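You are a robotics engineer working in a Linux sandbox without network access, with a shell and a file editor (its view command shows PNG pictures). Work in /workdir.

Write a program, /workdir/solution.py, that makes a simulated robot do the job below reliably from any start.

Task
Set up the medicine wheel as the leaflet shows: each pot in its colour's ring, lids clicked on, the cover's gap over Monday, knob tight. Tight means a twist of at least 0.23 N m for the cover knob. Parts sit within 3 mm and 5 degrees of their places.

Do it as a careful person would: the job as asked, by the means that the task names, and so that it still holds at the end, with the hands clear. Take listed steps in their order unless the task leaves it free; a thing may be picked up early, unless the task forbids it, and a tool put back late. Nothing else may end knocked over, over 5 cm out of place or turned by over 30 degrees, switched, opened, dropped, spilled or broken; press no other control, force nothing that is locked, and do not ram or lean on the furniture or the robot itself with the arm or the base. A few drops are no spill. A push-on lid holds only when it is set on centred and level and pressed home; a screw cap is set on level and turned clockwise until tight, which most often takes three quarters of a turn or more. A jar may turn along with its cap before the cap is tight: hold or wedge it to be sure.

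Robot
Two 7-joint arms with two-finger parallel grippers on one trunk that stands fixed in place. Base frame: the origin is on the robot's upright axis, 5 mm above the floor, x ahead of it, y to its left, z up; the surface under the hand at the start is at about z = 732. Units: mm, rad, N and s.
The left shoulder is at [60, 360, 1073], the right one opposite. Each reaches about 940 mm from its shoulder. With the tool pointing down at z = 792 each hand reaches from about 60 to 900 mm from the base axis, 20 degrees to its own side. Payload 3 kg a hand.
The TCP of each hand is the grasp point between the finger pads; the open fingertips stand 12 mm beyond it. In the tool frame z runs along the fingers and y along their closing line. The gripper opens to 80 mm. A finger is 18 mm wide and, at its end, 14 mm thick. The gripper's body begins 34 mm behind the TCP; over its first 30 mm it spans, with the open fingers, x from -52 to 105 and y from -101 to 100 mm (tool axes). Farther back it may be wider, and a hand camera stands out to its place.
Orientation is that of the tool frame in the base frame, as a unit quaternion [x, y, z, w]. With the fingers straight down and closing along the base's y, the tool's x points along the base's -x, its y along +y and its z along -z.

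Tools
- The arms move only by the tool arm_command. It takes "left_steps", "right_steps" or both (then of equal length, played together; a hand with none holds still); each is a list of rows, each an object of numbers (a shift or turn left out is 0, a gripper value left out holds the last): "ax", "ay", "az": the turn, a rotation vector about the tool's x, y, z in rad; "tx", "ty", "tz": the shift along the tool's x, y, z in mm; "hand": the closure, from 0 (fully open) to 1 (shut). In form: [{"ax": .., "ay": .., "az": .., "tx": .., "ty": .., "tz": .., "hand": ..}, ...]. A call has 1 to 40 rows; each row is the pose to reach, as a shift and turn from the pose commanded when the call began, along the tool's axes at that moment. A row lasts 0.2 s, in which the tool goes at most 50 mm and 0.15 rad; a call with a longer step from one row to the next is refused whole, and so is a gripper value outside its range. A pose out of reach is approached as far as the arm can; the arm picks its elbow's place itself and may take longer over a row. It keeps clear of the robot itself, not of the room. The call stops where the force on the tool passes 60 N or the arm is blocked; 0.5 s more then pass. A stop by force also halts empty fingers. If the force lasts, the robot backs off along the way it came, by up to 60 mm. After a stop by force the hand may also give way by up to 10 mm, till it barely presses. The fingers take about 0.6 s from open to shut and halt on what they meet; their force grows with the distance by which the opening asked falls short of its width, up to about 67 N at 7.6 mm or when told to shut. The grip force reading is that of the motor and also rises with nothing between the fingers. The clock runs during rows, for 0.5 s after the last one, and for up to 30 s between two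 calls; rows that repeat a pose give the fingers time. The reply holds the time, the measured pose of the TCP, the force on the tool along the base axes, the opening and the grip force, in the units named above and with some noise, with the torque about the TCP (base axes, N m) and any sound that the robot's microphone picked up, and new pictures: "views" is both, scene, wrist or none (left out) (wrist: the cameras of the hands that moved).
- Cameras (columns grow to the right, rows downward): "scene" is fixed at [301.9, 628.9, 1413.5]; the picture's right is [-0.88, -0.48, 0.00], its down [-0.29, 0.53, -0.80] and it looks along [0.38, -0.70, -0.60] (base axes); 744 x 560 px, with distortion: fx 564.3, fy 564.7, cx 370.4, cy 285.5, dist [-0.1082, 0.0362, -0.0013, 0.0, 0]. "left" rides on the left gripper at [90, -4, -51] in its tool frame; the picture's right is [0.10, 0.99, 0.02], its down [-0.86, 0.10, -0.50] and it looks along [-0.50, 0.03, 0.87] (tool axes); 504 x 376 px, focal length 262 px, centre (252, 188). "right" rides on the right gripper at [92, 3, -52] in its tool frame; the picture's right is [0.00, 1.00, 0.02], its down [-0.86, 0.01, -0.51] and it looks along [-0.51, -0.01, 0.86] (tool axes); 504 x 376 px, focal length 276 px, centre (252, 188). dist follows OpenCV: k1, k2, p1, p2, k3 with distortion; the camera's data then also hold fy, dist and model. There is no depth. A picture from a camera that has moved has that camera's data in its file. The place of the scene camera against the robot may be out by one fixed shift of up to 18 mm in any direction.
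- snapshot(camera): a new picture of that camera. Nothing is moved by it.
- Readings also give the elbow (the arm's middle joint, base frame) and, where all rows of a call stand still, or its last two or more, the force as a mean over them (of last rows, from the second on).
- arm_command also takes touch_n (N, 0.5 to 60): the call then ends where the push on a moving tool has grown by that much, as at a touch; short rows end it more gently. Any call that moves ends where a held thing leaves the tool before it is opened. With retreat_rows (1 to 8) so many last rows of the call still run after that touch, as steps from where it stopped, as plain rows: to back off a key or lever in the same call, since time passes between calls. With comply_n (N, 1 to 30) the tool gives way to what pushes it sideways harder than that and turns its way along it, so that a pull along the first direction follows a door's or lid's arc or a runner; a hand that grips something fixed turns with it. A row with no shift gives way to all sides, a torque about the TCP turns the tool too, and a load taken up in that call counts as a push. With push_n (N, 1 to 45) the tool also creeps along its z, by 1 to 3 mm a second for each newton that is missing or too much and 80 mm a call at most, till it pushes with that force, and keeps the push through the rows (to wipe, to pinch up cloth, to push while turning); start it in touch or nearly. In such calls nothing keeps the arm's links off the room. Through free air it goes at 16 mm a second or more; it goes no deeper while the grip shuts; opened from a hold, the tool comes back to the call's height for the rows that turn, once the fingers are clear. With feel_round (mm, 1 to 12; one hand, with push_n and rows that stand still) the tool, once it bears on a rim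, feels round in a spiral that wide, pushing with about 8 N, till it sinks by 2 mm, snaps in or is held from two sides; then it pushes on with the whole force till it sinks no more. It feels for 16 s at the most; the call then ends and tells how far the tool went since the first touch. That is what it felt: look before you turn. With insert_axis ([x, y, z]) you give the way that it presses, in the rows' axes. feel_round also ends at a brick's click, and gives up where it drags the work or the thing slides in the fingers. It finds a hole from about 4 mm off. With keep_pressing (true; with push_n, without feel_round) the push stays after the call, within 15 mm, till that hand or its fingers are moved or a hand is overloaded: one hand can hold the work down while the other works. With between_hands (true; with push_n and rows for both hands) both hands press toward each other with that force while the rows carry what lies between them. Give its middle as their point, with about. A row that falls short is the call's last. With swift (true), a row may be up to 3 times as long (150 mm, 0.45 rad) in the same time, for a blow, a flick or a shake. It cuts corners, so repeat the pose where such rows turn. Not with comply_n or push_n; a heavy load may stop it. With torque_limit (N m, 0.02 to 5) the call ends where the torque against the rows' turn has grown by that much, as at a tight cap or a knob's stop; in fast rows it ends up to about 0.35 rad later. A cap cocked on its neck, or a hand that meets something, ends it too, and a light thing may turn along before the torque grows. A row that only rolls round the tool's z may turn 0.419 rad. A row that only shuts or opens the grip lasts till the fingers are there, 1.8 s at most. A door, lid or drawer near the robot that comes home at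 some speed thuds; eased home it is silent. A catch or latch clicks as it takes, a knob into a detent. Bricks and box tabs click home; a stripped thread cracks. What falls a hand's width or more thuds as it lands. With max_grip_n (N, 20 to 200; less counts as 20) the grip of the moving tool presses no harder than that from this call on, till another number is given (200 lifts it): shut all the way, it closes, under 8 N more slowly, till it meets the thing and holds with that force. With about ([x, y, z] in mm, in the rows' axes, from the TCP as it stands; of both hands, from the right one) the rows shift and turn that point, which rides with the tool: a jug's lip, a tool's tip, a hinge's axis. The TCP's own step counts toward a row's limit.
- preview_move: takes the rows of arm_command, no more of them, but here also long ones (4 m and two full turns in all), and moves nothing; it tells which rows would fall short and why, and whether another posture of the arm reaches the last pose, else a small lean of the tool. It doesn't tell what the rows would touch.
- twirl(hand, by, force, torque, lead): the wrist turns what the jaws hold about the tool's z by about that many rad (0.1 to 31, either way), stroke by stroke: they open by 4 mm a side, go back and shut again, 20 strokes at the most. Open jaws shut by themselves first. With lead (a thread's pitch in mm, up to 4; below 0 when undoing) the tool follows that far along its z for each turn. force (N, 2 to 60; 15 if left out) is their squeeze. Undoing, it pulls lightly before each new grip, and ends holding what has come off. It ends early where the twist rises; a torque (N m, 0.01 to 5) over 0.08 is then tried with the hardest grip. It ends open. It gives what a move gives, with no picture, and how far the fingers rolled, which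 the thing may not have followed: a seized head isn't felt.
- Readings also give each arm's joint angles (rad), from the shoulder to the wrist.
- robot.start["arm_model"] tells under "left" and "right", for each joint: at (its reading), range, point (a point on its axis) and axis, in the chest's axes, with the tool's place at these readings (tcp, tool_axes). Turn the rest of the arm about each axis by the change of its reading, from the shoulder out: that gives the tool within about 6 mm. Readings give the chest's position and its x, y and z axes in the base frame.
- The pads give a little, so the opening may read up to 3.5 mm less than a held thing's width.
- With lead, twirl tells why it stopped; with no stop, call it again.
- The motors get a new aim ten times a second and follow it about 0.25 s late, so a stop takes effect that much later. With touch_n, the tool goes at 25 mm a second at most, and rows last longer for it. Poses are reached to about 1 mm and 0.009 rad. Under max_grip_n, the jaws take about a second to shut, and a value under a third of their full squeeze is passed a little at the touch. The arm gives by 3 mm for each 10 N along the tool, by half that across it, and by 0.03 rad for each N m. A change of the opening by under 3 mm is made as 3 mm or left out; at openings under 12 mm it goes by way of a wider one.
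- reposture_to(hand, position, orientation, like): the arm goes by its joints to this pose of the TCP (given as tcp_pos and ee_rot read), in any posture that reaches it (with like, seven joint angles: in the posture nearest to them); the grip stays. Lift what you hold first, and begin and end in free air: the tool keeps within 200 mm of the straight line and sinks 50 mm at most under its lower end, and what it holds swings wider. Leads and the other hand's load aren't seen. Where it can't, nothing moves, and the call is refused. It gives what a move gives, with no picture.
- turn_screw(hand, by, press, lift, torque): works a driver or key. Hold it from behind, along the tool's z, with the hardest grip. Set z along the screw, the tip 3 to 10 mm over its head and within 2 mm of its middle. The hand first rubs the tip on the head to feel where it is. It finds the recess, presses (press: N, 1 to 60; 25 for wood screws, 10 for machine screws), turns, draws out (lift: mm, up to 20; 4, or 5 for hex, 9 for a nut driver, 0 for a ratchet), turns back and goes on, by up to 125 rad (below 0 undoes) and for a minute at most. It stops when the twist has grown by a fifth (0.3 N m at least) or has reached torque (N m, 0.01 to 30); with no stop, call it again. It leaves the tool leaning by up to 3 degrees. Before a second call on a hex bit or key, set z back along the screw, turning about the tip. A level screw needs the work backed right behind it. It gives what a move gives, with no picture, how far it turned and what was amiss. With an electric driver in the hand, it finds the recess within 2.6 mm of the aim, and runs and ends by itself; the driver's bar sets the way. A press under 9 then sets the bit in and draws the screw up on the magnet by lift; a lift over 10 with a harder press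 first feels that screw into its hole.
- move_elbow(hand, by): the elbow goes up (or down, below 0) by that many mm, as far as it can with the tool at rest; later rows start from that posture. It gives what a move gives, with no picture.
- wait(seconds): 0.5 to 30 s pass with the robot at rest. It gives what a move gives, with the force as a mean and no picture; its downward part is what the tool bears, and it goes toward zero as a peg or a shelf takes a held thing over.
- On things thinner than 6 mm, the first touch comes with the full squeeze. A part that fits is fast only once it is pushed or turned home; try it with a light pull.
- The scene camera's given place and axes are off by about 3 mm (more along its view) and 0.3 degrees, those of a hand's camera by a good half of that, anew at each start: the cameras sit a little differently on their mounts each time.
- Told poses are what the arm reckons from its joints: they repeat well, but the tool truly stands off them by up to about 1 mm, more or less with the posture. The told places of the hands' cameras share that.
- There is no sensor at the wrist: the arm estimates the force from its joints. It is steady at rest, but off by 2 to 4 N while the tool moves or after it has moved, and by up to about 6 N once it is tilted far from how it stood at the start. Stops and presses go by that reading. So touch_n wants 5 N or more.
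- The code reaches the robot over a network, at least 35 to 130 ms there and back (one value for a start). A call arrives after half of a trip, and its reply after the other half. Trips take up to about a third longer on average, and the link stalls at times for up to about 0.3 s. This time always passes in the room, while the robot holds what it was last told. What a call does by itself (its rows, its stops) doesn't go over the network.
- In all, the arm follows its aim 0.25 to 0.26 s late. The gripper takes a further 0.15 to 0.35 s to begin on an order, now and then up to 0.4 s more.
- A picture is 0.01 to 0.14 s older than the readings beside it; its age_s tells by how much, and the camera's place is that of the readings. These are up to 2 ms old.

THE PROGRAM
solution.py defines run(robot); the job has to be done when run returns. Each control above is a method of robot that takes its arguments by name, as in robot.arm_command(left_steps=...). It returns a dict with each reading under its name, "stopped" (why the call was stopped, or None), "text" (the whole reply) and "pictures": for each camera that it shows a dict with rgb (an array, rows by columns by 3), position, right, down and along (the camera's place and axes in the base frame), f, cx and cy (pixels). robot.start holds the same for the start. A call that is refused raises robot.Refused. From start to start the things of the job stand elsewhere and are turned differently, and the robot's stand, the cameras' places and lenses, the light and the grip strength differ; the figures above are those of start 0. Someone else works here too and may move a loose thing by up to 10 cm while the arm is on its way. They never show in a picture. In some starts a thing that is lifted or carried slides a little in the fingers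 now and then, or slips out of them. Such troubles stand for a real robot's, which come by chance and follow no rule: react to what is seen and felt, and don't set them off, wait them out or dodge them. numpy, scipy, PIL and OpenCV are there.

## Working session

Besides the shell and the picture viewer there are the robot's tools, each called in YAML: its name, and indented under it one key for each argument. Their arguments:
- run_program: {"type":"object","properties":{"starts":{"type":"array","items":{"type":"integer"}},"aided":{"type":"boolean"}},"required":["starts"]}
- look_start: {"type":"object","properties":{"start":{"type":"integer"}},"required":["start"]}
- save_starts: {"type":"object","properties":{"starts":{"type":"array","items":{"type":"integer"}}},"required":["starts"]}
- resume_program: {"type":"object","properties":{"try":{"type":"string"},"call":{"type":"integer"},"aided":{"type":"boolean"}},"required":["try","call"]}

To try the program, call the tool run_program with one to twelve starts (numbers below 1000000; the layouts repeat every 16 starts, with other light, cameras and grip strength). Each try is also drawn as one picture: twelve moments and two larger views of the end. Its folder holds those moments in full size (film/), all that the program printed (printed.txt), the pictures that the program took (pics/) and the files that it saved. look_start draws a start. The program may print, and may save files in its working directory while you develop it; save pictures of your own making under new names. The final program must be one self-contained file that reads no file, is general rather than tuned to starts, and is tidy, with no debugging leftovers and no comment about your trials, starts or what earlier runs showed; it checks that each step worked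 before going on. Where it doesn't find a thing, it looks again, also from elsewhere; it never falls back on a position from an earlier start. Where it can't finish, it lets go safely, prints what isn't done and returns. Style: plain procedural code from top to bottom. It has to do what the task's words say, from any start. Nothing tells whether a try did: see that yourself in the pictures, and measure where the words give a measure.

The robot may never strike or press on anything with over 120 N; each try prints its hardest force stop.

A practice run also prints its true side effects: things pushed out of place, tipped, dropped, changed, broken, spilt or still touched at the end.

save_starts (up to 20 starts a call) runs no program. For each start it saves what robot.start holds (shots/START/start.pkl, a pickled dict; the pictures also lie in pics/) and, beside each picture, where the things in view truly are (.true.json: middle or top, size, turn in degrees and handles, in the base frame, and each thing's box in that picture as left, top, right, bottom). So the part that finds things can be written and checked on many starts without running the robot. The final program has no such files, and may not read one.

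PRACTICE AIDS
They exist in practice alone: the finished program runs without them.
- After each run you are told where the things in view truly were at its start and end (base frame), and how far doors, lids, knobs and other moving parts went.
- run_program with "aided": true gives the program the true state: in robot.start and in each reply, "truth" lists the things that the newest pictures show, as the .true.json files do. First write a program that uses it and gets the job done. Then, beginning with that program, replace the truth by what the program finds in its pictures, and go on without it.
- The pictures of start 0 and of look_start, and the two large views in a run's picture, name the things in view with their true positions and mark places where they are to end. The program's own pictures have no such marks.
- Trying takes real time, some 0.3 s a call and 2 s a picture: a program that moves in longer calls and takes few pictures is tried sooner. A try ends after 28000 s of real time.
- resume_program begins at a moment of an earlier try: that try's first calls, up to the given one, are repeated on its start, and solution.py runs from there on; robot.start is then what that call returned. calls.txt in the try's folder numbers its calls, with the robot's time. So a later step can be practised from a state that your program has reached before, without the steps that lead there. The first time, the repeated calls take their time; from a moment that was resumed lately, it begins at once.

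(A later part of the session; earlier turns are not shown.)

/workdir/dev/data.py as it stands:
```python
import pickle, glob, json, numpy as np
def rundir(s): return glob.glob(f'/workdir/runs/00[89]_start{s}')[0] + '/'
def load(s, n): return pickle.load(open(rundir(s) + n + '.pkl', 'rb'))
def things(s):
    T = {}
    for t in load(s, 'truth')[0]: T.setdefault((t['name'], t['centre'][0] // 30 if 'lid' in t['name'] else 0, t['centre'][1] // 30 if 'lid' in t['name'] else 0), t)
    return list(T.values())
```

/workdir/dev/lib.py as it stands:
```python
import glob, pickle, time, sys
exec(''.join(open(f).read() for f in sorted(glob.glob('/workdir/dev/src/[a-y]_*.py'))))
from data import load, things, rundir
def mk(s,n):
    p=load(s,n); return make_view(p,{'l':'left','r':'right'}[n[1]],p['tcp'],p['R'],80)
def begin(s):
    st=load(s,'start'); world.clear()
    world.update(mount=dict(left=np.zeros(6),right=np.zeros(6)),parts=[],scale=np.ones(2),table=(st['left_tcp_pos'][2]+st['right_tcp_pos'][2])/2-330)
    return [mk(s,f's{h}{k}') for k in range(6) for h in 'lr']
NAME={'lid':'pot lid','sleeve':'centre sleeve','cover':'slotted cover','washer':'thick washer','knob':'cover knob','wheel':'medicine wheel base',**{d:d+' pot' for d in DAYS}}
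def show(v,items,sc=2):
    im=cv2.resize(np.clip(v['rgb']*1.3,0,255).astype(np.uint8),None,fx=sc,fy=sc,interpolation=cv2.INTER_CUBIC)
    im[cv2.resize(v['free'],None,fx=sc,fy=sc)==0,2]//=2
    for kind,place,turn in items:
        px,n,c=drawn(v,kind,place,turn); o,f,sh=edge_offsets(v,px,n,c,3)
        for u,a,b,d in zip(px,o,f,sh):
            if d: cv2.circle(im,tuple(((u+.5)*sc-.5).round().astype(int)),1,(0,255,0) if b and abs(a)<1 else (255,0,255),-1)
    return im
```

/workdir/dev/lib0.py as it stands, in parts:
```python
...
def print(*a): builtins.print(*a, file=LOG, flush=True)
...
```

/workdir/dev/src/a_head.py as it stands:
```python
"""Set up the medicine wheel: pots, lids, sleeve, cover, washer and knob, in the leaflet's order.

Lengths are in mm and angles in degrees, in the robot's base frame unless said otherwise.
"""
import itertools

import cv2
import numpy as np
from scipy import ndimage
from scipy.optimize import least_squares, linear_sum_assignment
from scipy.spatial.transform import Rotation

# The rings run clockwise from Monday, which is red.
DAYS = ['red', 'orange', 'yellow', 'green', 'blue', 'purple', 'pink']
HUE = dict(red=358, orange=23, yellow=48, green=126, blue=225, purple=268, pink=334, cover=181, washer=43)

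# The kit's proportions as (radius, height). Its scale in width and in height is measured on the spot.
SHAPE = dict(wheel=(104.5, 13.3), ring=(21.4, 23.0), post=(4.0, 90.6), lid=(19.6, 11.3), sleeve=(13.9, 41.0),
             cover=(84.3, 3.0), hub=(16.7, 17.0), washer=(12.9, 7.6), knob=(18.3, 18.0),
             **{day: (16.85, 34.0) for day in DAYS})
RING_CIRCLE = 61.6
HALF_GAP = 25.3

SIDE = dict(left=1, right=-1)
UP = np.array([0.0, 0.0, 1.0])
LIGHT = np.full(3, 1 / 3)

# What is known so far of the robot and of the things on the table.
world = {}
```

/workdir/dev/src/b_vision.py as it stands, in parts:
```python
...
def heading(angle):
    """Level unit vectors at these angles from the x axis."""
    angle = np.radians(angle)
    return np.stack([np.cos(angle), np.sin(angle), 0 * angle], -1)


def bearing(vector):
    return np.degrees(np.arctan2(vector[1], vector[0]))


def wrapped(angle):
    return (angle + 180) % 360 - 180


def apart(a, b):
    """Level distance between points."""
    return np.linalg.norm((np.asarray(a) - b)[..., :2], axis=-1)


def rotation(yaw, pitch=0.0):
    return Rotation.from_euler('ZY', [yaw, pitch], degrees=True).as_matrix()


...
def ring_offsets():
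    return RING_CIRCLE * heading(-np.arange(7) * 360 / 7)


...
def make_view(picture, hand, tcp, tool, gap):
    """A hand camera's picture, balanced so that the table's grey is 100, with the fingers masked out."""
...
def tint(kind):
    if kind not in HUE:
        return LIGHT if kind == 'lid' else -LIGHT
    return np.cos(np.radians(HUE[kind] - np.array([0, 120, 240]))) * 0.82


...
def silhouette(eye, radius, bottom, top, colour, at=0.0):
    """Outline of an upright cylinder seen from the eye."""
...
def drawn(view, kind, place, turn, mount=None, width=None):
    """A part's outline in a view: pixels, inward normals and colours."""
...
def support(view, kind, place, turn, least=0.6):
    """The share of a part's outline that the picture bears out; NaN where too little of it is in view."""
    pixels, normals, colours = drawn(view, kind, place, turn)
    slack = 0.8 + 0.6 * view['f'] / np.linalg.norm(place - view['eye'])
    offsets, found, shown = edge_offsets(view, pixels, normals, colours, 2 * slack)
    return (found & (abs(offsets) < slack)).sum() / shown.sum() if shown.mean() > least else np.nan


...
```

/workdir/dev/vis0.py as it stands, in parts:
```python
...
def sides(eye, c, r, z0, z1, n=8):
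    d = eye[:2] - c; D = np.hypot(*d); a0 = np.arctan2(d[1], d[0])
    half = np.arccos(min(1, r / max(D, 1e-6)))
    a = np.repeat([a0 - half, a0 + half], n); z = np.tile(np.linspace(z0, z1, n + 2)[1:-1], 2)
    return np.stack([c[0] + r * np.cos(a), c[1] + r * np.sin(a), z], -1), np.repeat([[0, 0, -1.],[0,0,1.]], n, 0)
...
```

```bash
cd /workdir/dev && cat > t5.py <<'E'
from lib import *
import os, lib
np.set_printoptions(precision=2,suppress=True,linewidth=200)
R=[]
orig=lib.outline
for s in range(16,32):
    T=things(s); b=T[0]
    for h in 'lr':
        world.update(pickle.load(open(f'/tmp/w{s}.pkl','rb')))
        C=[mk(s,f'c{h}{k}') for k in range(4)]
        lib.outline=orig
        n=fit(C,lambda n,v:drawn(v,'wheel',n[:3],rotation(n[3]),n[5:11],n[4]),[*world['wheel']+[3,-3,3],world['monday'],world['scale'][0],0,0,0,0,0,0],[10,10,10,10,.1,.5,.5,.5,.06,.06,.06],(14,10,7,4,3,2,1.5))
        world['mount'][C[0]['hand']]=n[5:]; world['scale'][0]=n[4]
        sup=[support(v,'wheel',n[:3],rotation(n[3]),.3) for v in C]
        def draw(x,view):
            def ol(k,eye):
                E=[arc(x[11],x[12],LIGHT,count=120)]
                for day,at in zip(DAYS,ring_offsets()):
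                    e=silhouette(eye,x[13],13.3,23,tint(day),at); e[:18,2]=x[14]; e[18:30,2]=13.3; nb=bearing(eye-at)
                    E+=[e,arc(x[15],x[16],-tint(day),nb-70,nb+70,12,at)]
                return np.vstack(E)
            lib.outline=ol
            return drawn(view,'wheel',x[:3],rotation(x[3]),x[5:11],x[4])
        x=fit(C,draw,[*n,104.5,11,21.4,23,17.5,23],[10,10,10,10,.1,.5,.5,.5,.06,.06,.06]+[3]*6,(3,2,1.5,1.5))
        print(s,h,n[:3]-[*b['centre'][:2],b['foot_top_z'][0]],n[5:],np.array(sup),x[2]-b['foot_top_z'][0]); R.append([*x[11:],x[2]-b['foot_top_z'][0],b['size'][0]/x[4]])
print(np.median(R,0),np.std(R,0))
E
python3 t5.py | cut -c1-130 | tail -22
```

```text
21 r [0.77 1.25 1.5 ] [-0.51  0.64 -0.01 -0.02  0.04 -0.  ] [0.8  0.73 0.82 0.85] 2.334280841499776
22 l [ 0.17  0.4  -1.24] [ 0.16  0.49 -0.02 -0.03  0.02 -0.01] [0.78 0.8  0.83 0.82] -0.6908713881374524
22 r [0.47 0.53 4.39] [-1.41 -1.1   0.01 -0.   -0.07  0.01] [0.78 0.87 0.82 0.87] 5.623746240626815
23 l [ 1.18 -0.88 -2.75] [ 0.39 -0.31 -0.02  0.01  0.12  0.02] [0.81 0.79 0.85 0.81] -2.2731361912027523
23 r [ 0.72 -0.67  1.02] [-0.53 -0.24 -0.    0.03  0.09  0.01] [0.76 0.8  0.81 0.79] 1.9539640728269205
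24 l [0.25 0.19 2.  ] [-0.41 -0.11 -0.04  0.03 -0.    0.01] [0.84 0.83 0.86 0.85] 2.750875281703088
24 r [-0.14  0.02  1.06] [-0.53 -1.21 -0.   -0.   -0.03  0.02] [0.8  0.8  0.8  0.84] 2.2833049214859784
25 l [0.08 0.16 1.49] [-0.03 -0.15 -0.03  0.01  0.09  0.01] [0.83 0.84 0.85 0.86] 1.7811715505815755
25 r [ 1.16 -0.67  0.44] [ 0.66 -3.14 -0.05  0.04  0.07  0.04] [0.78 0.83 0.8  0.81] 0.5199323790509425
26 l [ 0.26 -0.92  2.96] [-1.53 -0.74  0.    0.02  0.01  0.02] [0.84 0.84 0.84 0.83] 4.351873502042281
26 r [ 0.42 -0.74  1.36] [-1.26  0.6  -0.01 -0.01 -0.06 -0.02] [0.78 0.82 0.8  0.83] 3.378329423125706
27 l [ 0.24  0.89 -1.32] [-0.65 -0.84 -0.    0.02 -0.01  0.  ] [0.76 0.81 0.75 0.82] -0.27515041344304336
27 r [0.2  0.37 2.61] [-0.5  -0.19 -0.02 -0.04 -0.05 -0.02] [0.75 0.74 0.73 0.8 ] 4.39444875027425
28 l [-0.1   0.38  0.24] [-0.05 -0.16 -0.03 -0.05  0.01 -0.01] [0.78 0.8  0.82 0.86] 0.6306362461259596
28 r [ 0.35 -0.45  0.39] [-1.   -0.69  0.01 -0.02 -0.    0.02] [0.58 0.75 0.78 0.84] 2.459444969548713
29 l [ 0.22 -0.05  0.26] [-0.06  0.49 -0.03 -0.05 -0.07 -0.03] [0.81 0.8  0.82 0.82] 1.1181435318159174
29 r [ 0.5   0.11 -0.62] [ 0.92  0.4  -0.04 -0.08  0.08 -0.03] [0.8  0.77 0.82 0.82] 0.07094798419882409
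30 l [-0.38 -0.06 -0.42] [-0.25 -1.98 -0.02  0.08  0.07  0.04] [0.82 0.88 0.81 0.86] -0.004008113413760839
30 r [-0.54 -0.78  1.44] [-0.52 -0.3   0.02  0.07 -0.04  0.02] [0.81 0.82 0.82 0.86] 2.121513004602434
31 l [-1.08 -0.66 -3.43] [ 0.54 -0.97  0.01 -0.06  0.03 -0.02] [0.79 0.8  0.8  0.8 ] -3.6148819942090995
31 r [-0.21 -0.25  1.76] [-0.93 -0.92 -0.01  0.01 -0.01  0.02] [0.81 0.81 0.8  0.81] 2.7553776345594088
[104.38  10.69  21.2   22.89  17.44  21.7    1.53 208.22] [0.13 0.26 0.04 0.21 0.07 0.25 2.11 0.94]
```

```bash
cd /workdir/dev && cat > k1.py <<'E'
from lib import *
np.set_printoptions(precision=2,suppress=True,linewidth=200)
def fk(m,q,chest):
    R=np.eye(3); t=np.zeros(3); P=[]
    for a,p,ax,qq in zip(m['at'],m['point'],m['axis'],q):
        P.append(R@p+t+chest); r=Rotation.from_rotvec(np.array(ax)*(qq-a)).as_matrix(); t=t+R@(p-r@np.array(p)); R=R@r
    return np.array(P),R@m['tcp']+t+chest
out=[]
for s in range(16,32):
    st=load(s,'start')
    for h,p,R,q in load(s,'truth')[1][12:]:
        P,tcp=fk(st['arm_model'][h],q,np.array(st['chest position']))
        S,E,W=P[0],P[3],P[4]; F=p-207*R[:,2]; az=bearing(F-S); yaw=bearing(-R[:,0]); sg=SIDE[h]
        n=np.cross(UP,heading(az))
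        out.append([apart(F,S),F[2]-S[2],wrapped(yaw-az)*sg,(E-S)@n*sg,(W-S)@n*sg,np.linalg.norm(W-S),np.degrees(q[6])*sg,wrapped(np.degrees(q[6])-yaw+az)*sg,*q,np.linalg.norm(tcp-p),sg])
out=np.array(out); print(np.percentile(out,[0,5,50,95,100],axis=0).round(1))
print(out[np.argsort(out[:,0])[::14]].round(1)); print(st['arm_model']['right']['range'],st['chest position'])
E
python3 k1.py
```

```text
[[ 344.7 -183.2 -111.7  -55.2  -21.3  267.2  -95.1 -168.1   -0.4   -0.2   -0.4    0.8   -0.9   -0.1   -1.9    0.1   -1. ]
 [ 449.8 -146.3 -111.4  -32.4  -10.8  376.   -87.3 -155.9   -0.3    0.2   -0.2    1.2   -0.7    0.3   -1.7    0.3   -1. ]
 [ 653.   -17.5   -0.    27.7    9.1  572.7    4.8    4.1    0.2    0.6    0.2    1.8   -0.2    0.8    0.1    0.8   -1. ]
 [ 751.1  106.8   81.5  110.7   33.4  675.1   99.1   21.8    0.7    1.1    0.8    2.5    0.2    1.1    1.5    1.4    1. ]
 [ 780.8  164.6   82.   141.6   47.5  710.7  108.1   27.8    1.     1.4    1.1    2.9    0.3    1.3    1.7    1.9    1. ]]
[[ 344.7  -71.    -0.    -6.7   -6.3  267.2    4.3    4.3    0.7    0.2   -0.1    2.9    0.1    0.1   -0.1    0.6   -1. ]
 [ 461.2  -83.6   -0.2   52.1   28.2  387.6   18.1   18.3   -0.1    0.4    0.3    2.5   -0.4    0.3    0.3    0.8    1. ]
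 [ 495.2  -74.8   -0.1  -45.1  -21.3  416.9   13.7   13.8    0.3    0.4   -0.3    2.4    0.3    0.4   -0.2    0.8   -1. ]
 [ 538.2   48.4   81.7   35.    10.5  453.5   89.1    7.4    0.3    0.2    0.5    2.3   -0.2    0.7    1.6    1.3    1. ]
 [ 575.1   45.9    0.1    6.6    3.   489.4   -1.4   -1.5    0.5    0.3    0.1    2.1   -0.     0.7    0.     0.8   -1. ]
 [ 600.6   32.9 -111.4   45.4   14.1  515.5  102.  -146.7    0.2    0.4    0.4    2.    -0.2    0.8   -1.8    0.8   -1. ]
 [ 623.1 -129.3   -0.3   45.7   18.3  552.6   11.4   11.7   -0.     0.8    0.2    1.9   -0.3    0.5    0.2    1.     1. ]
 [ 634.2  -27.    -0.2   56.4   17.6  549.3   11.8   12.     0.1    0.6    0.4    1.9   -0.3    0.7    0.2    0.9    1. ]
 [ 650.9  -87.8 -111.1   77.9   27.7  574.5   93.7 -155.2    0.1    0.8    0.4    1.8   -0.5    0.7   -1.6    1.4   -1. ]
 [ 675.3  -24.2   -0.3   62.4   19.9  590.    12.4   12.7    0.1    0.7    0.4    1.7   -0.4    0.8    0.2    0.5    1. ]
 [ 688.9 -114.1 -111.2  111.3   35.2  619.6  -87.7   23.5   -0.1    1.     0.6    1.5   -0.8    0.8   -1.5    0.2    1. ]
 [ 697.5   79.4 -111.5   26.7    7.3  614.8  106.8 -141.7    0.2    0.6    0.2    1.6   -0.1    1.    -1.9    0.4   -1. ]
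 [ 717.8  -85.8   -0.3   49.7   16.5  637.8   10.5   10.7    0.5    0.9    0.3    1.4   -0.4    0.8    0.2    0.6    1. ]
 [ 729.8   -0.7    0.1   55.6   22.   650.5   14.6   14.5    0.1    0.9    0.4    1.4   -0.5    0.6    0.3    0.6    1. ]
 [ 739.1    8.5   81.3  -34.3  -10.1  652.2  -74.4 -155.7    0.7    0.8   -0.3    1.3    0.2    1.     1.3    0.6   -1. ]
 [ 746.2  -12.5 -111.2   34.7   10.2  659.1  104.1 -144.7    0.4    0.9    0.3    1.3   -0.3    1.    -1.8    0.7   -1. ]
 [ 780.5    3.6    0.1   -5.6   -1.4  698.2    1.5    1.4    0.2    1.1   -0.1    1.     0.1    0.8   -0.     1.4   -1. ]]
[[-2.86234, 2.86234], [-1.72788, 1.72788], [-2.86234, 2.86234], [0.10472, 3.03687], [-2.86234, 2.86234], [-0.57596, 3.12414], [-3.64774, 2.07694]] [-0.2, 0.0, 1073.2]
```

```bash
cd /workdir/dev && cat > src/c_motion.py <<'E'
# ---------------------------------------------------------------- moving the arms
# A pose is x, y, z, yaw and tilt. At yaw 0 the camera is on the robot's side of the hand; the tilt is about
# the fingers' closing line, so that they can hold an upright part at any tilt.

def tool_axes(pose):
    return rotation(pose[3], 180 - pose[4])


def raised(pose, z):
    return np.array([pose[0], pose[1], z, pose[3], pose[4]])


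def reading(hand, name):
    return np.array(world['reply'][f'{hand}_{name}'], float)


def measured(hand):
    return reading(hand, 'tcp_pos'), Rotation.from_quat(reading(hand, 'ee_rot')).as_matrix()


def in_steps(start, waypoints, step, turn):
    poses = [start]
    for goal in waypoints:
        way = goal - poses[-1]
        count = int(max(np.linalg.norm(way[:3]) / step, np.linalg.norm(way[3:]) / turn)) + 1
        poses += list(np.linspace(poses[-1], goal, count + 1)[1:])
    return poses[1:]


def move_hands(routes, step=44.0, turn=7.5, **options):
    """Lead each hand through its waypoints. Returns why the move was stopped, or None."""
    paths = {hand: in_steps(world[hand]['pose'], route, step, turn) for hand, route in routes.items()}
    length = max(map(len, paths.values()))
    for first in range(0, length, 40):
        steps = {}
        for hand, path in paths.items():
            (origin, axes), rows = world[hand]['aim'], []
            for k in range(first, min(first + 40, length)):
                pose = world[hand]['pose'] = path[min(k, len(path) - 1)]
                numbers = [*(pose[:3] - origin) @ axes, *Rotation.from_matrix(axes.T @ tool_axes(pose)).as_rotvec(),
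                           1 - world[hand]['opening'] / 80]
                rows.append(dict(zip(('tx', 'ty', 'tz', 'ax', 'ay', 'az', 'hand'), map(float, numbers))))
            steps[f'{hand}_steps'] = rows
        reply = world['reply'] = world['robot'].arm_command(**steps, **options)
        for hand in routes:
            track_aim(hand, bool(reply['stopped']))
        if reply['stopped']:
            return reply['stopped']
    return None


def track_aim(hand, stopped):
    """Keep track of the pose that the arm is told to hold, since the next rows count from it."""
    arm, (tcp, tool) = world[hand], measured(hand)
    origin, axes = arm['pose'][:3], tool_axes(arm['pose'])
    twist = Rotation.from_matrix(axes.T @ tool).as_rotvec()
    if stopped or np.linalg.norm(tcp - origin) > 40:
        yaw = arm['pose'][3] + wrapped(bearing(tool[:, 1]) - 90 - arm['pose'][3])
        arm.update(aim=(tcp, tool), pose=np.array([*tcp, yaw, np.degrees(np.arcsin(tool[:, 2] @ heading(yaw)))]))
    else:
        share = 0.4 if np.linalg.norm(reading(hand, 'wrist_force')) < 6 and not arm['pressing'] else 0.0
        arm['aim'] = origin + share * (tcp - origin), axes @ Rotation.from_rotvec(share * twist).as_matrix()


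def move(hand, *waypoints, **options):
    return move_hands({hand: waypoints}, **options)


def grip(hand, opening, force=25):
    world[hand]['opening'] = float(np.clip(opening, 0, 80))
    row = dict(hand=1 - world[hand]['opening'] / 80)
    world['reply'] = world['robot'].arm_command(**{f'{hand}_steps': [row]}, max_grip_n=force)
    return reading(hand, 'finger_gap')


def look(hand):
    picture = world['robot'].snapshot(camera=hand)['pictures'][hand]
    return make_view(picture, hand, *measured(hand), reading(hand, 'finger_gap'))


def scan(stations):
    """From each station, both hands take a view and two more a little to its sides."""
    triples = []
    for x, y, tilt in stations:
        shots = []
        for dx, dy in ((0, 60), (0, 0), (60, 0)):
            move_hands({hand: [np.array([x + dx, y + dy + 290 * side, world['high'], 0, tilt])]
                        for hand, side in SIDE.items()})
            shots.append([look(hand) for hand in SIDE])
        triples += zip(shots[1], shots[0], shots[2])
    return triples


def start_up(robot):
    world.clear()
    world.update(robot=robot, reply=robot.start, parts=[], scale=np.ones(2), mount={hand: np.zeros(6) for hand in SIDE})
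    for hand in SIDE:
        world[hand] = dict(pose=np.zeros(5), opening=80.0, pressing=False)
        track_aim(hand, True)
    level = np.mean([world[hand]['pose'][2] for hand in SIDE])
    world.update(high=level + 100, table=level - 330)


E
cat > e6.py <<'E'
import pickle
LOG=open('log.txt','w')
def log(*a): print(*a,file=LOG,flush=True)
def run(robot):
    start_up(robot); raw=[]; T={}
    global look
    def look(hand):
        r=robot.snapshot(camera=hand); raw.append((r['pictures'][hand],hand,*measured(hand),reading(hand,'finger_gap')))
        for t in r['truth']: T[t['name'],tuple(t['centre'])]=t
    move_hands({h:[raised(world[h]['pose'],world['high'])] for h in SIDE})
    scan([(450,-165,0),(580,-300,0),(610,-30,0),(580,240,0),(450,105,0),(320,240,-8),(310,-30,-8),(320,-300,-8)])
    pickle.dump((raw,list(T.values()),world['table']),open('scan.pkl','wb'))
    b=[t for t in T.values() if 'base' in t['name']][0]
    if b['centre'][0]>620 or b['centre'][0]<560: return
    move_hands({h:[np.array([400,450*s,world['high'],0,0])] for h,s in SIDE.items()})
    B=np.array(b['centre'][:2]); top=b['foot_top_z'][1]; h='right'; world[h]['opening']=40
    move(h,np.array([*B,world['high'],0,0]))
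    for dx in (0,12,18,23,27,31,35,-12,-18,-23,-27,-31,-35,-45):
        p=np.array([B[0]+dx,B[1]-62,top-26,0,0])
        move(h,raised(p,top+20) if dx==0 else p,p); s=move(h,raised(p,top-60),touch_n=5,step=2)
        log(dx,round(top-reading(h,'tcp_pos')[2],1),reading(h,'wrist_force'),s)
        move(h,p)
    move(h,raised(p,top+100))
E
cat src/a_head.py src/b_vision.py src/c_motion.py e6.py > ../solution.py
```

```text
(no output)
```

run_program:
  starts: [32,33,34,35,36,37,38,39,40,41,42,44]
  aided: true

```text
start 32: the program ran to its end; ended at 47 s after 73 calls; force stops 0; side effects: none; picture: runs/010_start32/film.png
truly, at the start (base frame, mm): medicine wheel base middle [716.0, -70.0, 776.0], turned -164.0 degrees; red pot middle [549.0, 131.0, 749.0], turned 94.0 degrees; orange pot middle [857.0, 265.0, 749.0], turned 15.0 degrees; yellow pot middle [757.0, 128.0, 749.0], turned 23.0 degrees; green pot middle [609.0, 289.0, 749.0], turned -124.0 degrees; blue pot middle [643.0, 160.0, 749.0], turned -118.0 degrees; purple pot middle [729.0, 191.0, 749.0], turned -26.0 degrees; pink pot middle [472.0, -113.0, 749.0], turned -123.0 degrees; centre sleeve middle [583.0, -23.0, 752.0], turned 19.0 degrees; slotted cover middle [737.0, -322.0, 741.0], turned 80.0 degrees; thick washer middle [462.0, -287.0, 736.0], turned -85.0 degrees; pot lid middle [553.0, -333.0, 738.0], turned 5.0 degrees; pot lid middle [857.0, -504.0, 738.0], turned 59.0 degrees; pot lid middle [624.0, -557.0, 738.0], turned -146.0 degrees; pot lid middle [559.0, -418.0, 738.0], turned -94.0 degrees; pot lid middle [580.0, -275.0, 738.0], turned 29.0 degrees
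truly, at the end (base frame, mm): medicine wheel base middle [716.0, -70.0, 776.0], turned -164.0 degrees; red pot middle [549.0, 131.0, 749.0], turned 94.0 degrees; orange pot middle [857.0, 265.0, 749.0], turned 15.0 degrees; yellow pot middle [757.0, 128.0, 749.0], turned 23.0 degrees; green pot middle [609.0, 289.0, 749.0], turned -124.0 degrees; blue pot middle [643.0, 160.0, 749.0], turned -118.0 degrees; purple pot middle [729.0, 191.0, 749.0], turned -26.0 degrees; pink pot middle [472.0, -113.0, 749.0], turned -123.0 degrees; centre sleeve middle [583.0, -23.0, 752.0], turned 19.0 degrees; slotted cover middle [737.0, -322.0, 741.0], turned 80.0 degrees; thick washer middle [462.0, -287.0, 736.0], turned -85.0 degrees; pot lid middle [553.0, -333.0, 738.0], turned 5.0 degrees; pot lid middle [857.0, -504.0, 738.0], turned 59.0 degrees; pot lid middle [624.0, -557.0, 738.0], turned -146.0 degrees; pot lid middle [559.0, -418.0, 738.0], turned -94.0 degrees; pot lid middle [580.0, -275.0, 738.0], turned 29.0 degrees

start 33: the program ran to its end; ended at 48 s after 73 calls; force stops 0; side effects: none; picture: runs/010_start33/film.png
truly, at the start (base frame, mm): medicine wheel base middle [625.0, 78.0, 749.0], turned 93.0 degrees; red pot middle [506.0, -40.0, 719.0], turned 89.0 degrees; orange pot middle [613.0, 358.0, 719.0], turned 150.0 degrees; yellow pot middle [435.0, 263.0, 719.0], turned -15.0 degrees; green pot middle [455.0, 309.0, 719.0], turned 56.0 degrees; blue pot middle [377.0, 229.0, 719.0], turned -11.0 degrees; purple pot middle [584.0, 267.0, 719.0], turned 130.0 degrees; pink pot middle [406.0, 122.0, 719.0], turned 24.0 degrees; centre sleeve middle [722.0, 263.0, 722.0], turned 5.0 degrees; slotted cover middle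 [789.0, -228.0, 710.0], turned 74.0 degrees; thick washer middle [397.0, -12.0, 705.0], turned -107.0 degrees; pot lid middle [474.0, 158.0, 707.0], turned -66.0 degrees; pot lid middle [703.0, 431.0, 707.0], turned 157.0 degrees; pot lid middle [625.0, -366.0, 707.0], turned -96.0 degrees; pot lid middle [420.0, -330.0, 707.0], turned 108.0 degrees; pot lid middle [508.0, -104.0, 707.0], turned 175.0 degrees
truly, at the end (base frame, mm): medicine wheel base middle [625.0, 78.0, 749.0], turned 93.0 degrees; red pot middle [506.0, -40.0, 719.0], turned 89.0 degrees; orange pot middle [613.0, 358.0, 719.0], turned 150.0 degrees; yellow pot middle [435.0, 263.0, 719.0], turned -15.0 degrees; green pot middle [455.0, 309.0, 719.0], turned 56.0 degrees; blue pot middle [377.0, 229.0, 719.0], turned -11.0 degrees; purple pot middle [584.0, 267.0, 719.0], turned 130.0 degrees; pink pot middle [406.0, 122.0, 719.0], turned 24.0 degrees; centre sleeve middle [722.0, 263.0, 722.0], turned 5.0 degrees; slotted cover middle [789.0, -228.0, 710.0], turned 74.0 degrees; thick washer middle [397.0, -12.0, 705.0], turned -107.0 degrees; pot lid middle [474.0, 158.0, 707.0], turned -66.0 degrees; pot lid middle [703.0, 431.0, 707.0], turned 157.0 degrees; pot lid middle [625.0, -366.0, 707.0], turned -96.0 degrees; pot lid middle [420.0, -330.0, 707.0], turned 108.0 degrees; pot lid middle [508.0, -104.0, 707.0], turned 175.0 degrees

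start 34: the program ran to its end; ended at 50 s after 73 calls; force stops 0; side effects: none; picture: runs/010_start34/film.png
truly, at the start (base frame, mm): medicine wheel base middle [708.0, -113.0, 857.0], turned -110.0 degrees; red pot middle [856.0, 89.0, 828.0], turned -66.0 degrees; orange pot middle [766.0, 210.0, 828.0], turned -126.0 degrees; yellow pot middle [837.0, 205.0, 828.0], turned -90.0 degrees; green pot middle [484.0, 169.0, 828.0], turned -84.0 degrees; blue pot middle [510.0, 229.0, 828.0], turned -145.0 degrees; purple pot middle [752.0, 114.0, 828.0], turned 71.0 degrees; pink pot middle [654.0, 118.0, 828.0], turned -12.0 degrees; centre sleeve middle [458.0, 106.0, 831.0], turned 42.0 degrees; slotted cover middle [834.0, -382.0, 819.0], turned -3.0 degrees; thick washer middle [659.0, -386.0, 814.0], turned 78.0 degrees; pot lid middle [515.0, -24.0, 816.0], turned 73.0 degrees; pot lid middle [394.0, -253.0, 816.0], turned 82.0 degrees; pot lid middle [551.0, -508.0, 816.0], turned -156.0 degrees; pot lid middle [533.0, -347.0, 816.0], turned -23.0 degrees; pot lid middle [546.0, -265.0, 816.0], turned -175.0 degrees
truly, at the end (base frame, mm): medicine wheel base middle [708.0, -113.0, 857.0], turned -110.0 degrees; red pot middle [856.0, 89.0, 828.0], turned -66.0 degrees; orange pot middle [766.0, 210.0, 828.0], turned -126.0 degrees; yellow pot middle [837.0, 205.0, 828.0], turned -90.0 degrees; green pot middle [484.0, 169.0, 828.0], turned -84.0 degrees; blue pot middle [510.0, 229.0, 828.0], turned -145.0 degrees; purple pot middle [752.0, 114.0, 828.0], turned 71.0 degrees; pink pot middle [654.0, 118.0, 828.0], turned -12.0 degrees; centre sleeve middle [458.0, 106.0, 831.0], turned 42.0 degrees; slotted cover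 middle [834.0, -382.0, 819.0], turned -3.0 degrees; thick washer middle [659.0, -386.0, 814.0], turned 78.0 degrees; pot lid middle [515.0, -24.0, 816.0], turned 73.0 degrees; pot lid middle [394.0, -253.0, 816.0], turned 82.0 degrees; pot lid middle [551.0, -508.0, 816.0], turned -156.0 degrees; pot lid middle [533.0, -347.0, 816.0], turned -23.0 degrees; pot lid middle [546.0, -265.0, 816.0], turned -175.0 degrees

start 35: the program ran to its end; ended at 55 s after 73 calls; force stops 0; side effects: none; picture: runs/010_start35/film.png
truly, at the start (base frame, mm): medicine wheel base middle [551.0, -21.0, 810.0], turned -163.0 degrees; red pot middle [540.0, 276.0, 781.0], turned -143.0 degrees; orange pot middle [627.0, 147.0, 781.0], turned -32.0 degrees; yellow pot middle [815.0, -151.0, 781.0], turned -41.0 degrees; green pot middle [658.0, 329.0, 781.0], turned 119.0 degrees; blue pot middle [797.0, -38.0, 781.0], turned -102.0 degrees; purple pot middle [717.0, -26.0, 781.0], turned -5.0 degrees; pink pot middle [689.0, 172.0, 781.0], turned 67.0 degrees; centre sleeve middle [735.0, 195.0, 785.0], turned 89.0 degrees; slotted cover middle [776.0, -345.0, 773.0], turned -84.0 degrees; thick washer middle [586.0, -342.0, 768.0], turned -94.0 degrees; pot lid middle [522.0, -237.0, 770.0], turned 171.0 degrees; pot lid middle [845.0, -243.0, 770.0], turned 50.0 degrees; pot lid middle [748.0, -131.0, 770.0], turned 23.0 degrees; pot lid middle [604.0, -265.0, 770.0], turned 158.0 degrees; pot lid middle [809.0, 103.0, 770.0], turned -142.0 degrees
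truly, at the end (base frame, mm): medicine wheel base middle [551.0, -21.0, 810.0], turned -163.0 degrees; red pot middle [540.0, 276.0, 781.0], turned -143.0 degrees; orange pot middle [627.0, 147.0, 781.0], turned -32.0 degrees; yellow pot middle [815.0, -151.0, 781.0], turned -41.0 degrees; green pot middle [658.0, 329.0, 781.0], turned 119.0 degrees; blue pot middle [797.0, -38.0, 781.0], turned -102.0 degrees; purple pot middle [717.0, -26.0, 781.0], turned -5.0 degrees; pink pot middle [689.0, 172.0, 781.0], turned 67.0 degrees; centre sleeve middle [735.0, 195.0, 785.0], turned 89.0 degrees; slotted cover middle [776.0, -345.0, 773.0], turned -84.0 degrees; thick washer middle [586.0, -342.0, 768.0], turned -94.0 degrees; pot lid middle [522.0, -237.0, 770.0], turned 171.0 degrees; pot lid middle [845.0, -243.0, 770.0], turned 50.0 degrees; pot lid middle [748.0, -131.0, 770.0], turned 23.0 degrees; pot lid middle [604.0, -265.0, 770.0], turned 158.0 degrees; pot lid middle [809.0, 103.0, 770.0], turned -142.0 degrees

start 36: the program ran to its end; ended at 55 s after 73 calls; force stops 0; side effects: none; picture: runs/010_start36/film.png
truly, at the start (base frame, mm): medicine wheel base middle [440.0, -24.0, 829.0], turned -172.0 degrees; red pot middle [721.0, 105.0, 798.0], turned -40.0 degrees; orange pot middle [720.0, 219.0, 798.0], turned 26.0 degrees; yellow pot middle [529.0, 316.0, 798.0], turned 38.0 degrees; green pot middle [623.0, 35.0, 798.0], turned 62.0 degrees; blue pot middle [502.0, 182.0, 798.0], turned -24.0 degrees; purple pot middle [676.0, 260.0, 798.0], turned -157.0 degrees; pink pot middle [746.0, 278.0, 798.0], turned 36.0 degrees; centre sleeve middle [716.0, 410.0, 802.0], turned 109.0 degrees; slotted cover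 middle [862.0, -356.0, 789.0], turned 126.0 degrees; thick washer middle [700.0, -330.0, 784.0], turned -75.0 degrees; pot lid middle [798.0, 42.0, 786.0], turned -27.0 degrees; pot lid middle [532.0, -348.0, 786.0], turned 94.0 degrees; pot lid middle [724.0, -59.0, 786.0], turned 30.0 degrees; pot lid middle [638.0, 219.0, 786.0], turned -72.0 degrees; pot lid middle [660.0, -374.0, 786.0], turned -83.0 degrees
truly, at the end (base frame, mm): medicine wheel base middle [440.0, -24.0, 829.0], turned -172.0 degrees; red pot middle [721.0, 105.0, 798.0], turned -40.0 degrees; orange pot middle [720.0, 219.0, 798.0], turned 26.0 degrees; yellow pot middle [529.0, 316.0, 798.0], turned 38.0 degrees; green pot middle [623.0, 35.0, 798.0], turned 62.0 degrees; blue pot middle [502.0, 182.0, 798.0], turned -24.0 degrees; purple pot middle [676.0, 260.0, 798.0], turned -157.0 degrees; pink pot middle [746.0, 278.0, 798.0], turned 36.0 degrees; centre sleeve middle [716.0, 410.0, 802.0], turned 109.0 degrees; slotted cover middle [862.0, -356.0, 789.0], turned 126.0 degrees; thick washer middle [700.0, -330.0, 784.0], turned -75.0 degrees; pot lid middle [798.0, 42.0, 786.0], turned -27.0 degrees; pot lid middle [532.0, -348.0, 786.0], turned 94.0 degrees; pot lid middle [724.0, -59.0, 786.0], turned 30.0 degrees; pot lid middle [638.0, 219.0, 786.0], turned -72.0 degrees; pot lid middle [660.0, -374.0, 786.0], turned -83.0 degrees

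start 37: the program ran to its end; ended at 53 s after 73 calls; force stops 0; side effects: none; picture: runs/010_start37/film.png
truly, at the start (base frame, mm): medicine wheel base middle [752.0, 50.0, 785.0], turned -93.0 degrees; red pot middle [859.0, 431.0, 757.0], turned -129.0 degrees; orange pot middle [890.0, 333.0, 757.0], turned 148.0 degrees; yellow pot middle [538.0, 135.0, 757.0], turned 58.0 degrees; green pot middle [901.0, 234.0, 757.0], turned -120.0 degrees; blue pot middle [635.0, 334.0, 757.0], turned 38.0 degrees; purple pot middle [744.0, 198.0, 757.0], turned 21.0 degrees; pink pot middle [782.0, 335.0, 757.0], turned -4.0 degrees; centre sleeve middle [581.0, 80.0, 760.0], turned -108.0 degrees; slotted cover middle [875.0, -257.0, 749.0], turned -107.0 degrees; thick washer middle [685.0, -424.0, 744.0], turned 86.0 degrees; pot lid middle [434.0, -284.0, 746.0], turned -63.0 degrees; pot lid middle [500.0, -220.0, 746.0], turned 71.0 degrees; pot lid middle [819.0, 231.0, 746.0], turned 77.0 degrees; pot lid middle [540.0, -315.0, 746.0], turned -33.0 degrees; pot lid middle [535.0, 17.0, 746.0], turned -95.0 degrees
truly, at the end (base frame, mm): medicine wheel base middle [752.0, 50.0, 785.0], turned -93.0 degrees; red pot middle [859.0, 431.0, 757.0], turned -129.0 degrees; orange pot middle [890.0, 333.0, 757.0], turned 148.0 degrees; yellow pot middle [538.0, 135.0, 757.0], turned 58.0 degrees; green pot middle [901.0, 234.0, 757.0], turned -120.0 degrees; blue pot middle [635.0, 334.0, 757.0], turned 38.0 degrees; purple pot middle [744.0, 198.0, 757.0], turned 21.0 degrees; pink pot middle [782.0, 335.0, 757.0], turned -4.0 degrees; centre sleeve middle [581.0, 80.0, 760.0], turned -108.0 degrees; slotted cover middle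 [875.0, -257.0, 749.0], turned -107.0 degrees; thick washer middle [685.0, -424.0, 744.0], turned 86.0 degrees; pot lid middle [434.0, -284.0, 746.0], turned -63.0 degrees; pot lid middle [500.0, -220.0, 746.0], turned 71.0 degrees; pot lid middle [819.0, 231.0, 746.0], turned 77.0 degrees; pot lid middle [540.0, -315.0, 746.0], turned -33.0 degrees; pot lid middle [535.0, 17.0, 746.0], turned -95.0 degrees

start 38: the program ran to its end; ended at 47 s after 73 calls; force stops 0; side effects: none; picture: runs/010_start38/film.png
truly, at the start (base frame, mm): medicine wheel base middle [656.0, 16.0, 800.0], turned -80.0 degrees; red pot middle [766.0, 322.0, 773.0], turned -17.0 degrees; orange pot middle [715.0, 204.0, 773.0], turned -164.0 degrees; yellow pot middle [632.0, 246.0, 773.0], turned -46.0 degrees; green pot middle [796.0, 260.0, 773.0], turned 38.0 degrees; blue pot middle [692.0, 386.0, 773.0], turned -88.0 degrees; purple pot middle [444.0, 26.0, 773.0], turned 153.0 degrees; pink pot middle [465.0, 78.0, 773.0], turned 49.0 degrees; centre sleeve middle [480.0, 204.0, 776.0], turned 30.0 degrees; slotted cover middle [866.0, -233.0, 765.0], turned -80.0 degrees; thick washer middle [624.0, -141.0, 760.0], turned -89.0 degrees; pot lid middle [613.0, -279.0, 762.0], turned -2.0 degrees; pot lid middle [469.0, -116.0, 762.0], turned 28.0 degrees; pot lid middle [716.0, -149.0, 762.0], turned -96.0 degrees; pot lid middle [460.0, -273.0, 762.0], turned -8.0 degrees; pot lid middle [796.0, -59.0, 762.0], turned 87.0 degrees
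truly, at the end (base frame, mm): medicine wheel base middle [656.0, 16.0, 800.0], turned -80.0 degrees; red pot middle [766.0, 322.0, 773.0], turned -17.0 degrees; orange pot middle [715.0, 204.0, 773.0], turned -164.0 degrees; yellow pot middle [632.0, 246.0, 773.0], turned -46.0 degrees; green pot middle [796.0, 260.0, 773.0], turned 38.0 degrees; blue pot middle [692.0, 386.0, 773.0], turned -88.0 degrees; purple pot middle [444.0, 26.0, 773.0], turned 153.0 degrees; pink pot middle [465.0, 78.0, 773.0], turned 49.0 degrees; centre sleeve middle [480.0, 204.0, 776.0], turned 30.0 degrees; slotted cover middle [866.0, -233.0, 765.0], turned -80.0 degrees; thick washer middle [624.0, -141.0, 760.0], turned -89.0 degrees; pot lid middle [613.0, -279.0, 762.0], turned -2.0 degrees; pot lid middle [469.0, -116.0, 762.0], turned 28.0 degrees; pot lid middle [716.0, -149.0, 762.0], turned -96.0 degrees; pot lid middle [460.0, -273.0, 762.0], turned -8.0 degrees; pot lid middle [796.0, -59.0, 762.0], turned 87.0 degrees

start 39: the program ran to its end; ended at 131 s after 118 calls; force stops 0; side effects: none; picture: runs/010_start39/film.png
truly, at the start (base frame, mm): medicine wheel base middle [601.0, -138.0, 697.0], turned 57.0 degrees; red pot middle [541.0, 118.0, 671.0], turned -100.0 degrees; orange pot middle [806.0, -47.0, 671.0], turned -72.0 degrees; yellow pot middle [547.0, 35.0, 671.0], turned -17.0 degrees; green pot middle [809.0, -114.0, 671.0], turned -95.0 degrees; blue pot middle [729.0, 265.0, 671.0], turned -90.0 degrees; purple pot middle [769.0, 184.0, 671.0], turned 117.0 degrees; pink pot middle [720.0, 88.0, 671.0], turned -92.0 degrees; centre sleeve middle [560.0, 230.0, 674.0], turned 115.0 degrees; slotted cover middle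 [885.0, -416.0, 663.0], turned -105.0 degrees; thick washer middle [570.0, -483.0, 659.0], turned 130.0 degrees; pot lid middle [489.0, -303.0, 661.0], turned 88.0 degrees; pot lid middle [418.0, -501.0, 661.0], turned 39.0 degrees; pot lid middle [480.0, -428.0, 661.0], turned -22.0 degrees; pot lid middle [807.0, 127.0, 661.0], turned 174.0 degrees; pot lid middle [620.0, -523.0, 661.0], turned -115.0 degrees
truly, at the end (base frame, mm): medicine wheel base middle [601.0, -138.0, 697.0], turned 57.0 degrees; red pot middle [541.0, 118.0, 671.0], turned -100.0 degrees; orange pot middle [806.0, -47.0, 671.0], turned -72.0 degrees; yellow pot middle [547.0, 35.0, 671.0], turned -17.0 degrees; green pot middle [809.0, -114.0, 671.0], turned -95.0 degrees; blue pot middle [729.0, 265.0, 671.0], turned -90.0 degrees; purple pot middle [769.0, 184.0, 671.0], turned 117.0 degrees; pink pot middle [720.0, 88.0, 671.0], turned -92.0 degrees; centre sleeve middle [560.0, 230.0, 674.0], turned 115.0 degrees; slotted cover middle [885.0, -416.0, 663.0], turned -105.0 degrees; thick washer middle [570.0, -483.0, 659.0], turned 130.0 degrees; pot lid middle [489.0, -303.0, 661.0], turned 88.0 degrees; pot lid middle [418.0, -501.0, 661.0], turned 39.0 degrees; pot lid middle [480.0, -428.0, 661.0], turned -22.0 degrees; pot lid middle [807.0, 127.0, 661.0], turned 174.0 degrees; pot lid middle [620.0, -523.0, 661.0], turned -115.0 degrees

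start 40: the program ran to its end; ended at 133 s after 118 calls; force stops 0; side effects: none; picture: runs/010_start40/film.png
truly, at the start (base frame, mm): medicine wheel base middle [602.0, 35.0, 853.0], turned 35.0 degrees; red pot middle [809.0, 234.0, 823.0], turned -60.0 degrees; orange pot middle [543.0, 400.0, 823.0], turned 95.0 degrees; yellow pot middle [411.0, 440.0, 823.0], turned 66.0 degrees; green pot middle [901.0, 453.0, 823.0], turned 1.0 degrees; blue pot middle [698.0, 259.0, 823.0], turned -38.0 degrees; purple pot middle [621.0, 311.0, 823.0], turned -108.0 degrees; pink pot middle [613.0, 393.0, 823.0], turned 153.0 degrees; centre sleeve middle [494.0, 278.0, 826.0], turned -154.0 degrees; slotted cover middle [900.0, -221.0, 814.0], turned 174.0 degrees; thick washer middle [766.0, -224.0, 808.0], turned 12.0 degrees; pot lid middle [760.0, -122.0, 810.0], turned 113.0 degrees; pot lid middle [671.0, -427.0, 810.0], turned -121.0 degrees; pot lid middle [501.0, -264.0, 810.0], turned -49.0 degrees; pot lid middle [471.0, -350.0, 810.0], turned 135.0 degrees; pot lid middle [803.0, 64.0, 810.0], turned 12.0 degrees
truly, at the end (base frame, mm): medicine wheel base middle [602.0, 35.0, 853.0], turned 35.0 degrees; red pot middle [809.0, 234.0, 823.0], turned -60.0 degrees; orange pot middle [543.0, 400.0, 823.0], turned 95.0 degrees; yellow pot middle [411.0, 440.0, 823.0], turned 66.0 degrees; green pot middle [901.0, 453.0, 823.0], turned 1.0 degrees; blue pot middle [698.0, 259.0, 823.0], turned -38.0 degrees; purple pot middle [621.0, 311.0, 823.0], turned -108.0 degrees; pink pot middle [613.0, 393.0, 823.0], turned 153.0 degrees; centre sleeve middle [494.0, 278.0, 826.0], turned -154.0 degrees; slotted cover middle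 [900.0, -221.0, 814.0], turned 174.0 degrees; thick washer middle [766.0, -224.0, 808.0], turned 12.0 degrees; pot lid middle [760.0, -122.0, 810.0], turned 113.0 degrees; pot lid middle [671.0, -427.0, 810.0], turned -121.0 degrees; pot lid middle [501.0, -264.0, 810.0], turned -49.0 degrees; pot lid middle [471.0, -350.0, 810.0], turned 135.0 degrees; pot lid middle [803.0, 64.0, 810.0], turned 12.0 degrees

start 41: the program ran to its end; ended at 118 s after 118 calls; force stops 0; side effects: none; picture: runs/010_start41/film.png
truly, at the start (base frame, mm): medicine wheel base middle [571.0, 0.0, 731.0], turned -1.0 degrees; red pot middle [503.0, 232.0, 707.0], turned -125.0 degrees; orange pot middle [590.0, 390.0, 707.0], turned 117.0 degrees; yellow pot middle [459.0, 270.0, 707.0], turned 162.0 degrees; green pot middle [694.0, 164.0, 707.0], turned 117.0 degrees; blue pot middle [582.0, 149.0, 707.0], turned 158.0 degrees; purple pot middle [727.0, -42.0, 707.0], turned 154.0 degrees; pink pot middle [634.0, 432.0, 707.0], turned 45.0 degrees; centre sleeve middle [578.0, 265.0, 710.0], turned -6.0 degrees; slotted cover middle [794.0, -230.0, 699.0], turned -48.0 degrees; thick washer middle [698.0, 7.0, 695.0], turned 38.0 degrees; pot lid middle [736.0, 375.0, 697.0], turned -6.0 degrees; pot lid middle [407.0, -85.0, 697.0], turned 129.0 degrees; pot lid middle [609.0, -195.0, 697.0], turned -94.0 degrees; pot lid middle [556.0, -139.0, 697.0], turned -21.0 degrees; pot lid middle [536.0, -381.0, 697.0], turned 5.0 degrees
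truly, at the end (base frame, mm): medicine wheel base middle [571.0, 0.0, 731.0], turned -1.0 degrees; red pot middle [503.0, 232.0, 707.0], turned -125.0 degrees; orange pot middle [590.0, 390.0, 707.0], turned 117.0 degrees; yellow pot middle [459.0, 270.0, 707.0], turned 162.0 degrees; green pot middle [694.0, 164.0, 707.0], turned 117.0 degrees; blue pot middle [582.0, 149.0, 707.0], turned 158.0 degrees; purple pot middle [727.0, -42.0, 707.0], turned 154.0 degrees; pink pot middle [634.0, 432.0, 707.0], turned 45.0 degrees; centre sleeve middle [578.0, 265.0, 710.0], turned -6.0 degrees; slotted cover middle [794.0, -230.0, 699.0], turned -48.0 degrees; thick washer middle [698.0, 7.0, 695.0], turned 38.0 degrees; pot lid middle [736.0, 375.0, 697.0], turned -6.0 degrees; pot lid middle [407.0, -85.0, 697.0], turned 129.0 degrees; pot lid middle [609.0, -195.0, 697.0], turned -94.0 degrees; pot lid middle [556.0, -139.0, 697.0], turned -21.0 degrees; pot lid middle [536.0, -381.0, 697.0], turned 5.0 degrees

start 42: the program ran to its end; ended at 140 s after 118 calls; force stops 0; side effects: none; picture: runs/010_start42/film.png
truly, at the start (base frame, mm): medicine wheel base middle [617.0, -34.0, 688.0], turned -120.0 degrees; red pot middle [668.0, 224.0, 660.0], turned -31.0 degrees; orange pot middle [548.0, 325.0, 660.0], turned -45.0 degrees; yellow pot middle [450.0, 263.0, 660.0], turned 26.0 degrees; green pot middle [603.0, 156.0, 660.0], turned -65.0 degrees; blue pot middle [725.0, 155.0, 660.0], turned -145.0 degrees; purple pot middle [708.0, 326.0, 660.0], turned -35.0 degrees; pink pot middle [351.0, 54.0, 660.0], turned -123.0 degrees; centre sleeve middle [778.0, 230.0, 663.0], turned 122.0 degrees; slotted cover middle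 [706.0, -299.0, 652.0], turned -87.0 degrees; thick washer middle [429.0, -429.0, 647.0], turned 25.0 degrees; pot lid middle [475.0, -260.0, 649.0], turned 159.0 degrees; pot lid middle [562.0, -213.0, 649.0], turned -35.0 degrees; pot lid middle [327.0, -202.0, 649.0], turned -117.0 degrees; pot lid middle [557.0, 252.0, 649.0], turned 76.0 degrees; pot lid middle [743.0, 82.0, 649.0], turned 40.0 degrees
truly, at the end (base frame, mm): medicine wheel base middle [616.0, 30.0, 688.0], turned -120.0 degrees; red pot middle [668.0, 224.0, 660.0], turned -31.0 degrees; orange pot middle [548.0, 325.0, 660.0], turned -45.0 degrees; yellow pot middle [450.0, 263.0, 660.0], turned 26.0 degrees; green pot middle [603.0, 156.0, 660.0], turned -65.0 degrees; blue pot middle [725.0, 155.0, 660.0], turned -145.0 degrees; purple pot middle [708.0, 326.0, 660.0], turned -35.0 degrees; pink pot middle [351.0, 54.0, 660.0], turned -123.0 degrees; centre sleeve middle [778.0, 230.0, 663.0], turned 122.0 degrees; slotted cover middle [706.0, -299.0, 652.0], turned -87.0 degrees; thick washer middle [429.0, -429.0, 647.0], turned 25.0 degrees; pot lid middle [475.0, -260.0, 649.0], turned 159.0 degrees; pot lid middle [562.0, -213.0, 649.0], turned -35.0 degrees; pot lid middle [327.0, -202.0, 649.0], turned -117.0 degrees; pot lid middle [557.0, 252.0, 649.0], turned 76.0 degrees; pot lid middle [743.0, 82.0, 649.0], turned 40.0 degrees

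start 44: the program ran to its end; ended at 54 s after 73 calls; force stops 0; side effects: none; picture: runs/010_start44/film.png
truly, at the start (base frame, mm): medicine wheel base middle [623.0, 113.0, 727.0], turned -92.0 degrees; red pot middle [636.0, 418.0, 697.0], turned 112.0 degrees; orange pot middle [456.0, 96.0, 697.0], turned 4.0 degrees; yellow pot middle [725.0, 396.0, 697.0], turned -40.0 degrees; green pot middle [518.0, 224.0, 697.0], turned 112.0 degrees; blue pot middle [764.0, 149.0, 697.0], turned 30.0 degrees; purple pot middle [383.0, 285.0, 697.0], turned -90.0 degrees; pink pot middle [788.0, 509.0, 697.0], turned -55.0 degrees; centre sleeve middle [545.0, 337.0, 701.0], turned 46.0 degrees; slotted cover middle [812.0, -177.0, 688.0], turned 88.0 degrees; thick washer middle [824.0, -60.0, 683.0], turned -127.0 degrees; pot lid middle [679.0, 273.0, 685.0], turned 97.0 degrees; pot lid middle [705.0, -368.0, 685.0], turned 83.0 degrees; pot lid middle [689.0, -177.0, 685.0], turned 134.0 degrees; pot lid middle [638.0, -58.0, 685.0], turned 8.0 degrees; pot lid middle [526.0, -133.0, 685.0], turned -26.0 degrees
truly, at the end (base frame, mm): medicine wheel base middle [623.0, 113.0, 727.0], turned -92.0 degrees; red pot middle [636.0, 418.0, 697.0], turned 112.0 degrees; orange pot middle [456.0, 96.0, 697.0], turned 4.0 degrees; yellow pot middle [725.0, 396.0, 697.0], turned -40.0 degrees; green pot middle [518.0, 224.0, 697.0], turned 112.0 degrees; blue pot middle [764.0, 149.0, 697.0], turned 30.0 degrees; purple pot middle [383.0, 285.0, 697.0], turned -90.0 degrees; pink pot middle [788.0, 509.0, 697.0], turned -55.0 degrees; centre sleeve middle [545.0, 337.0, 701.0], turned 46.0 degrees; slotted cover middle [812.0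, -177.0, 688.0], turned 88.0 degrees; thick washer middle [824.0, -60.0, 683.0], turned -127.0 degrees; pot lid middle [679.0, 273.0, 685.0], turned 97.0 degrees; pot lid middle [705.0, -368.0, 685.0], turned 83.0 degrees; pot lid middle [689.0, -177.0, 685.0], turned 134.0 degrees; pot lid middle [638.0, -58.0, 685.0], turned 8.0 degrees; pot lid middle [526.0, -133.0, 685.0], turned -26.0 degrees
```

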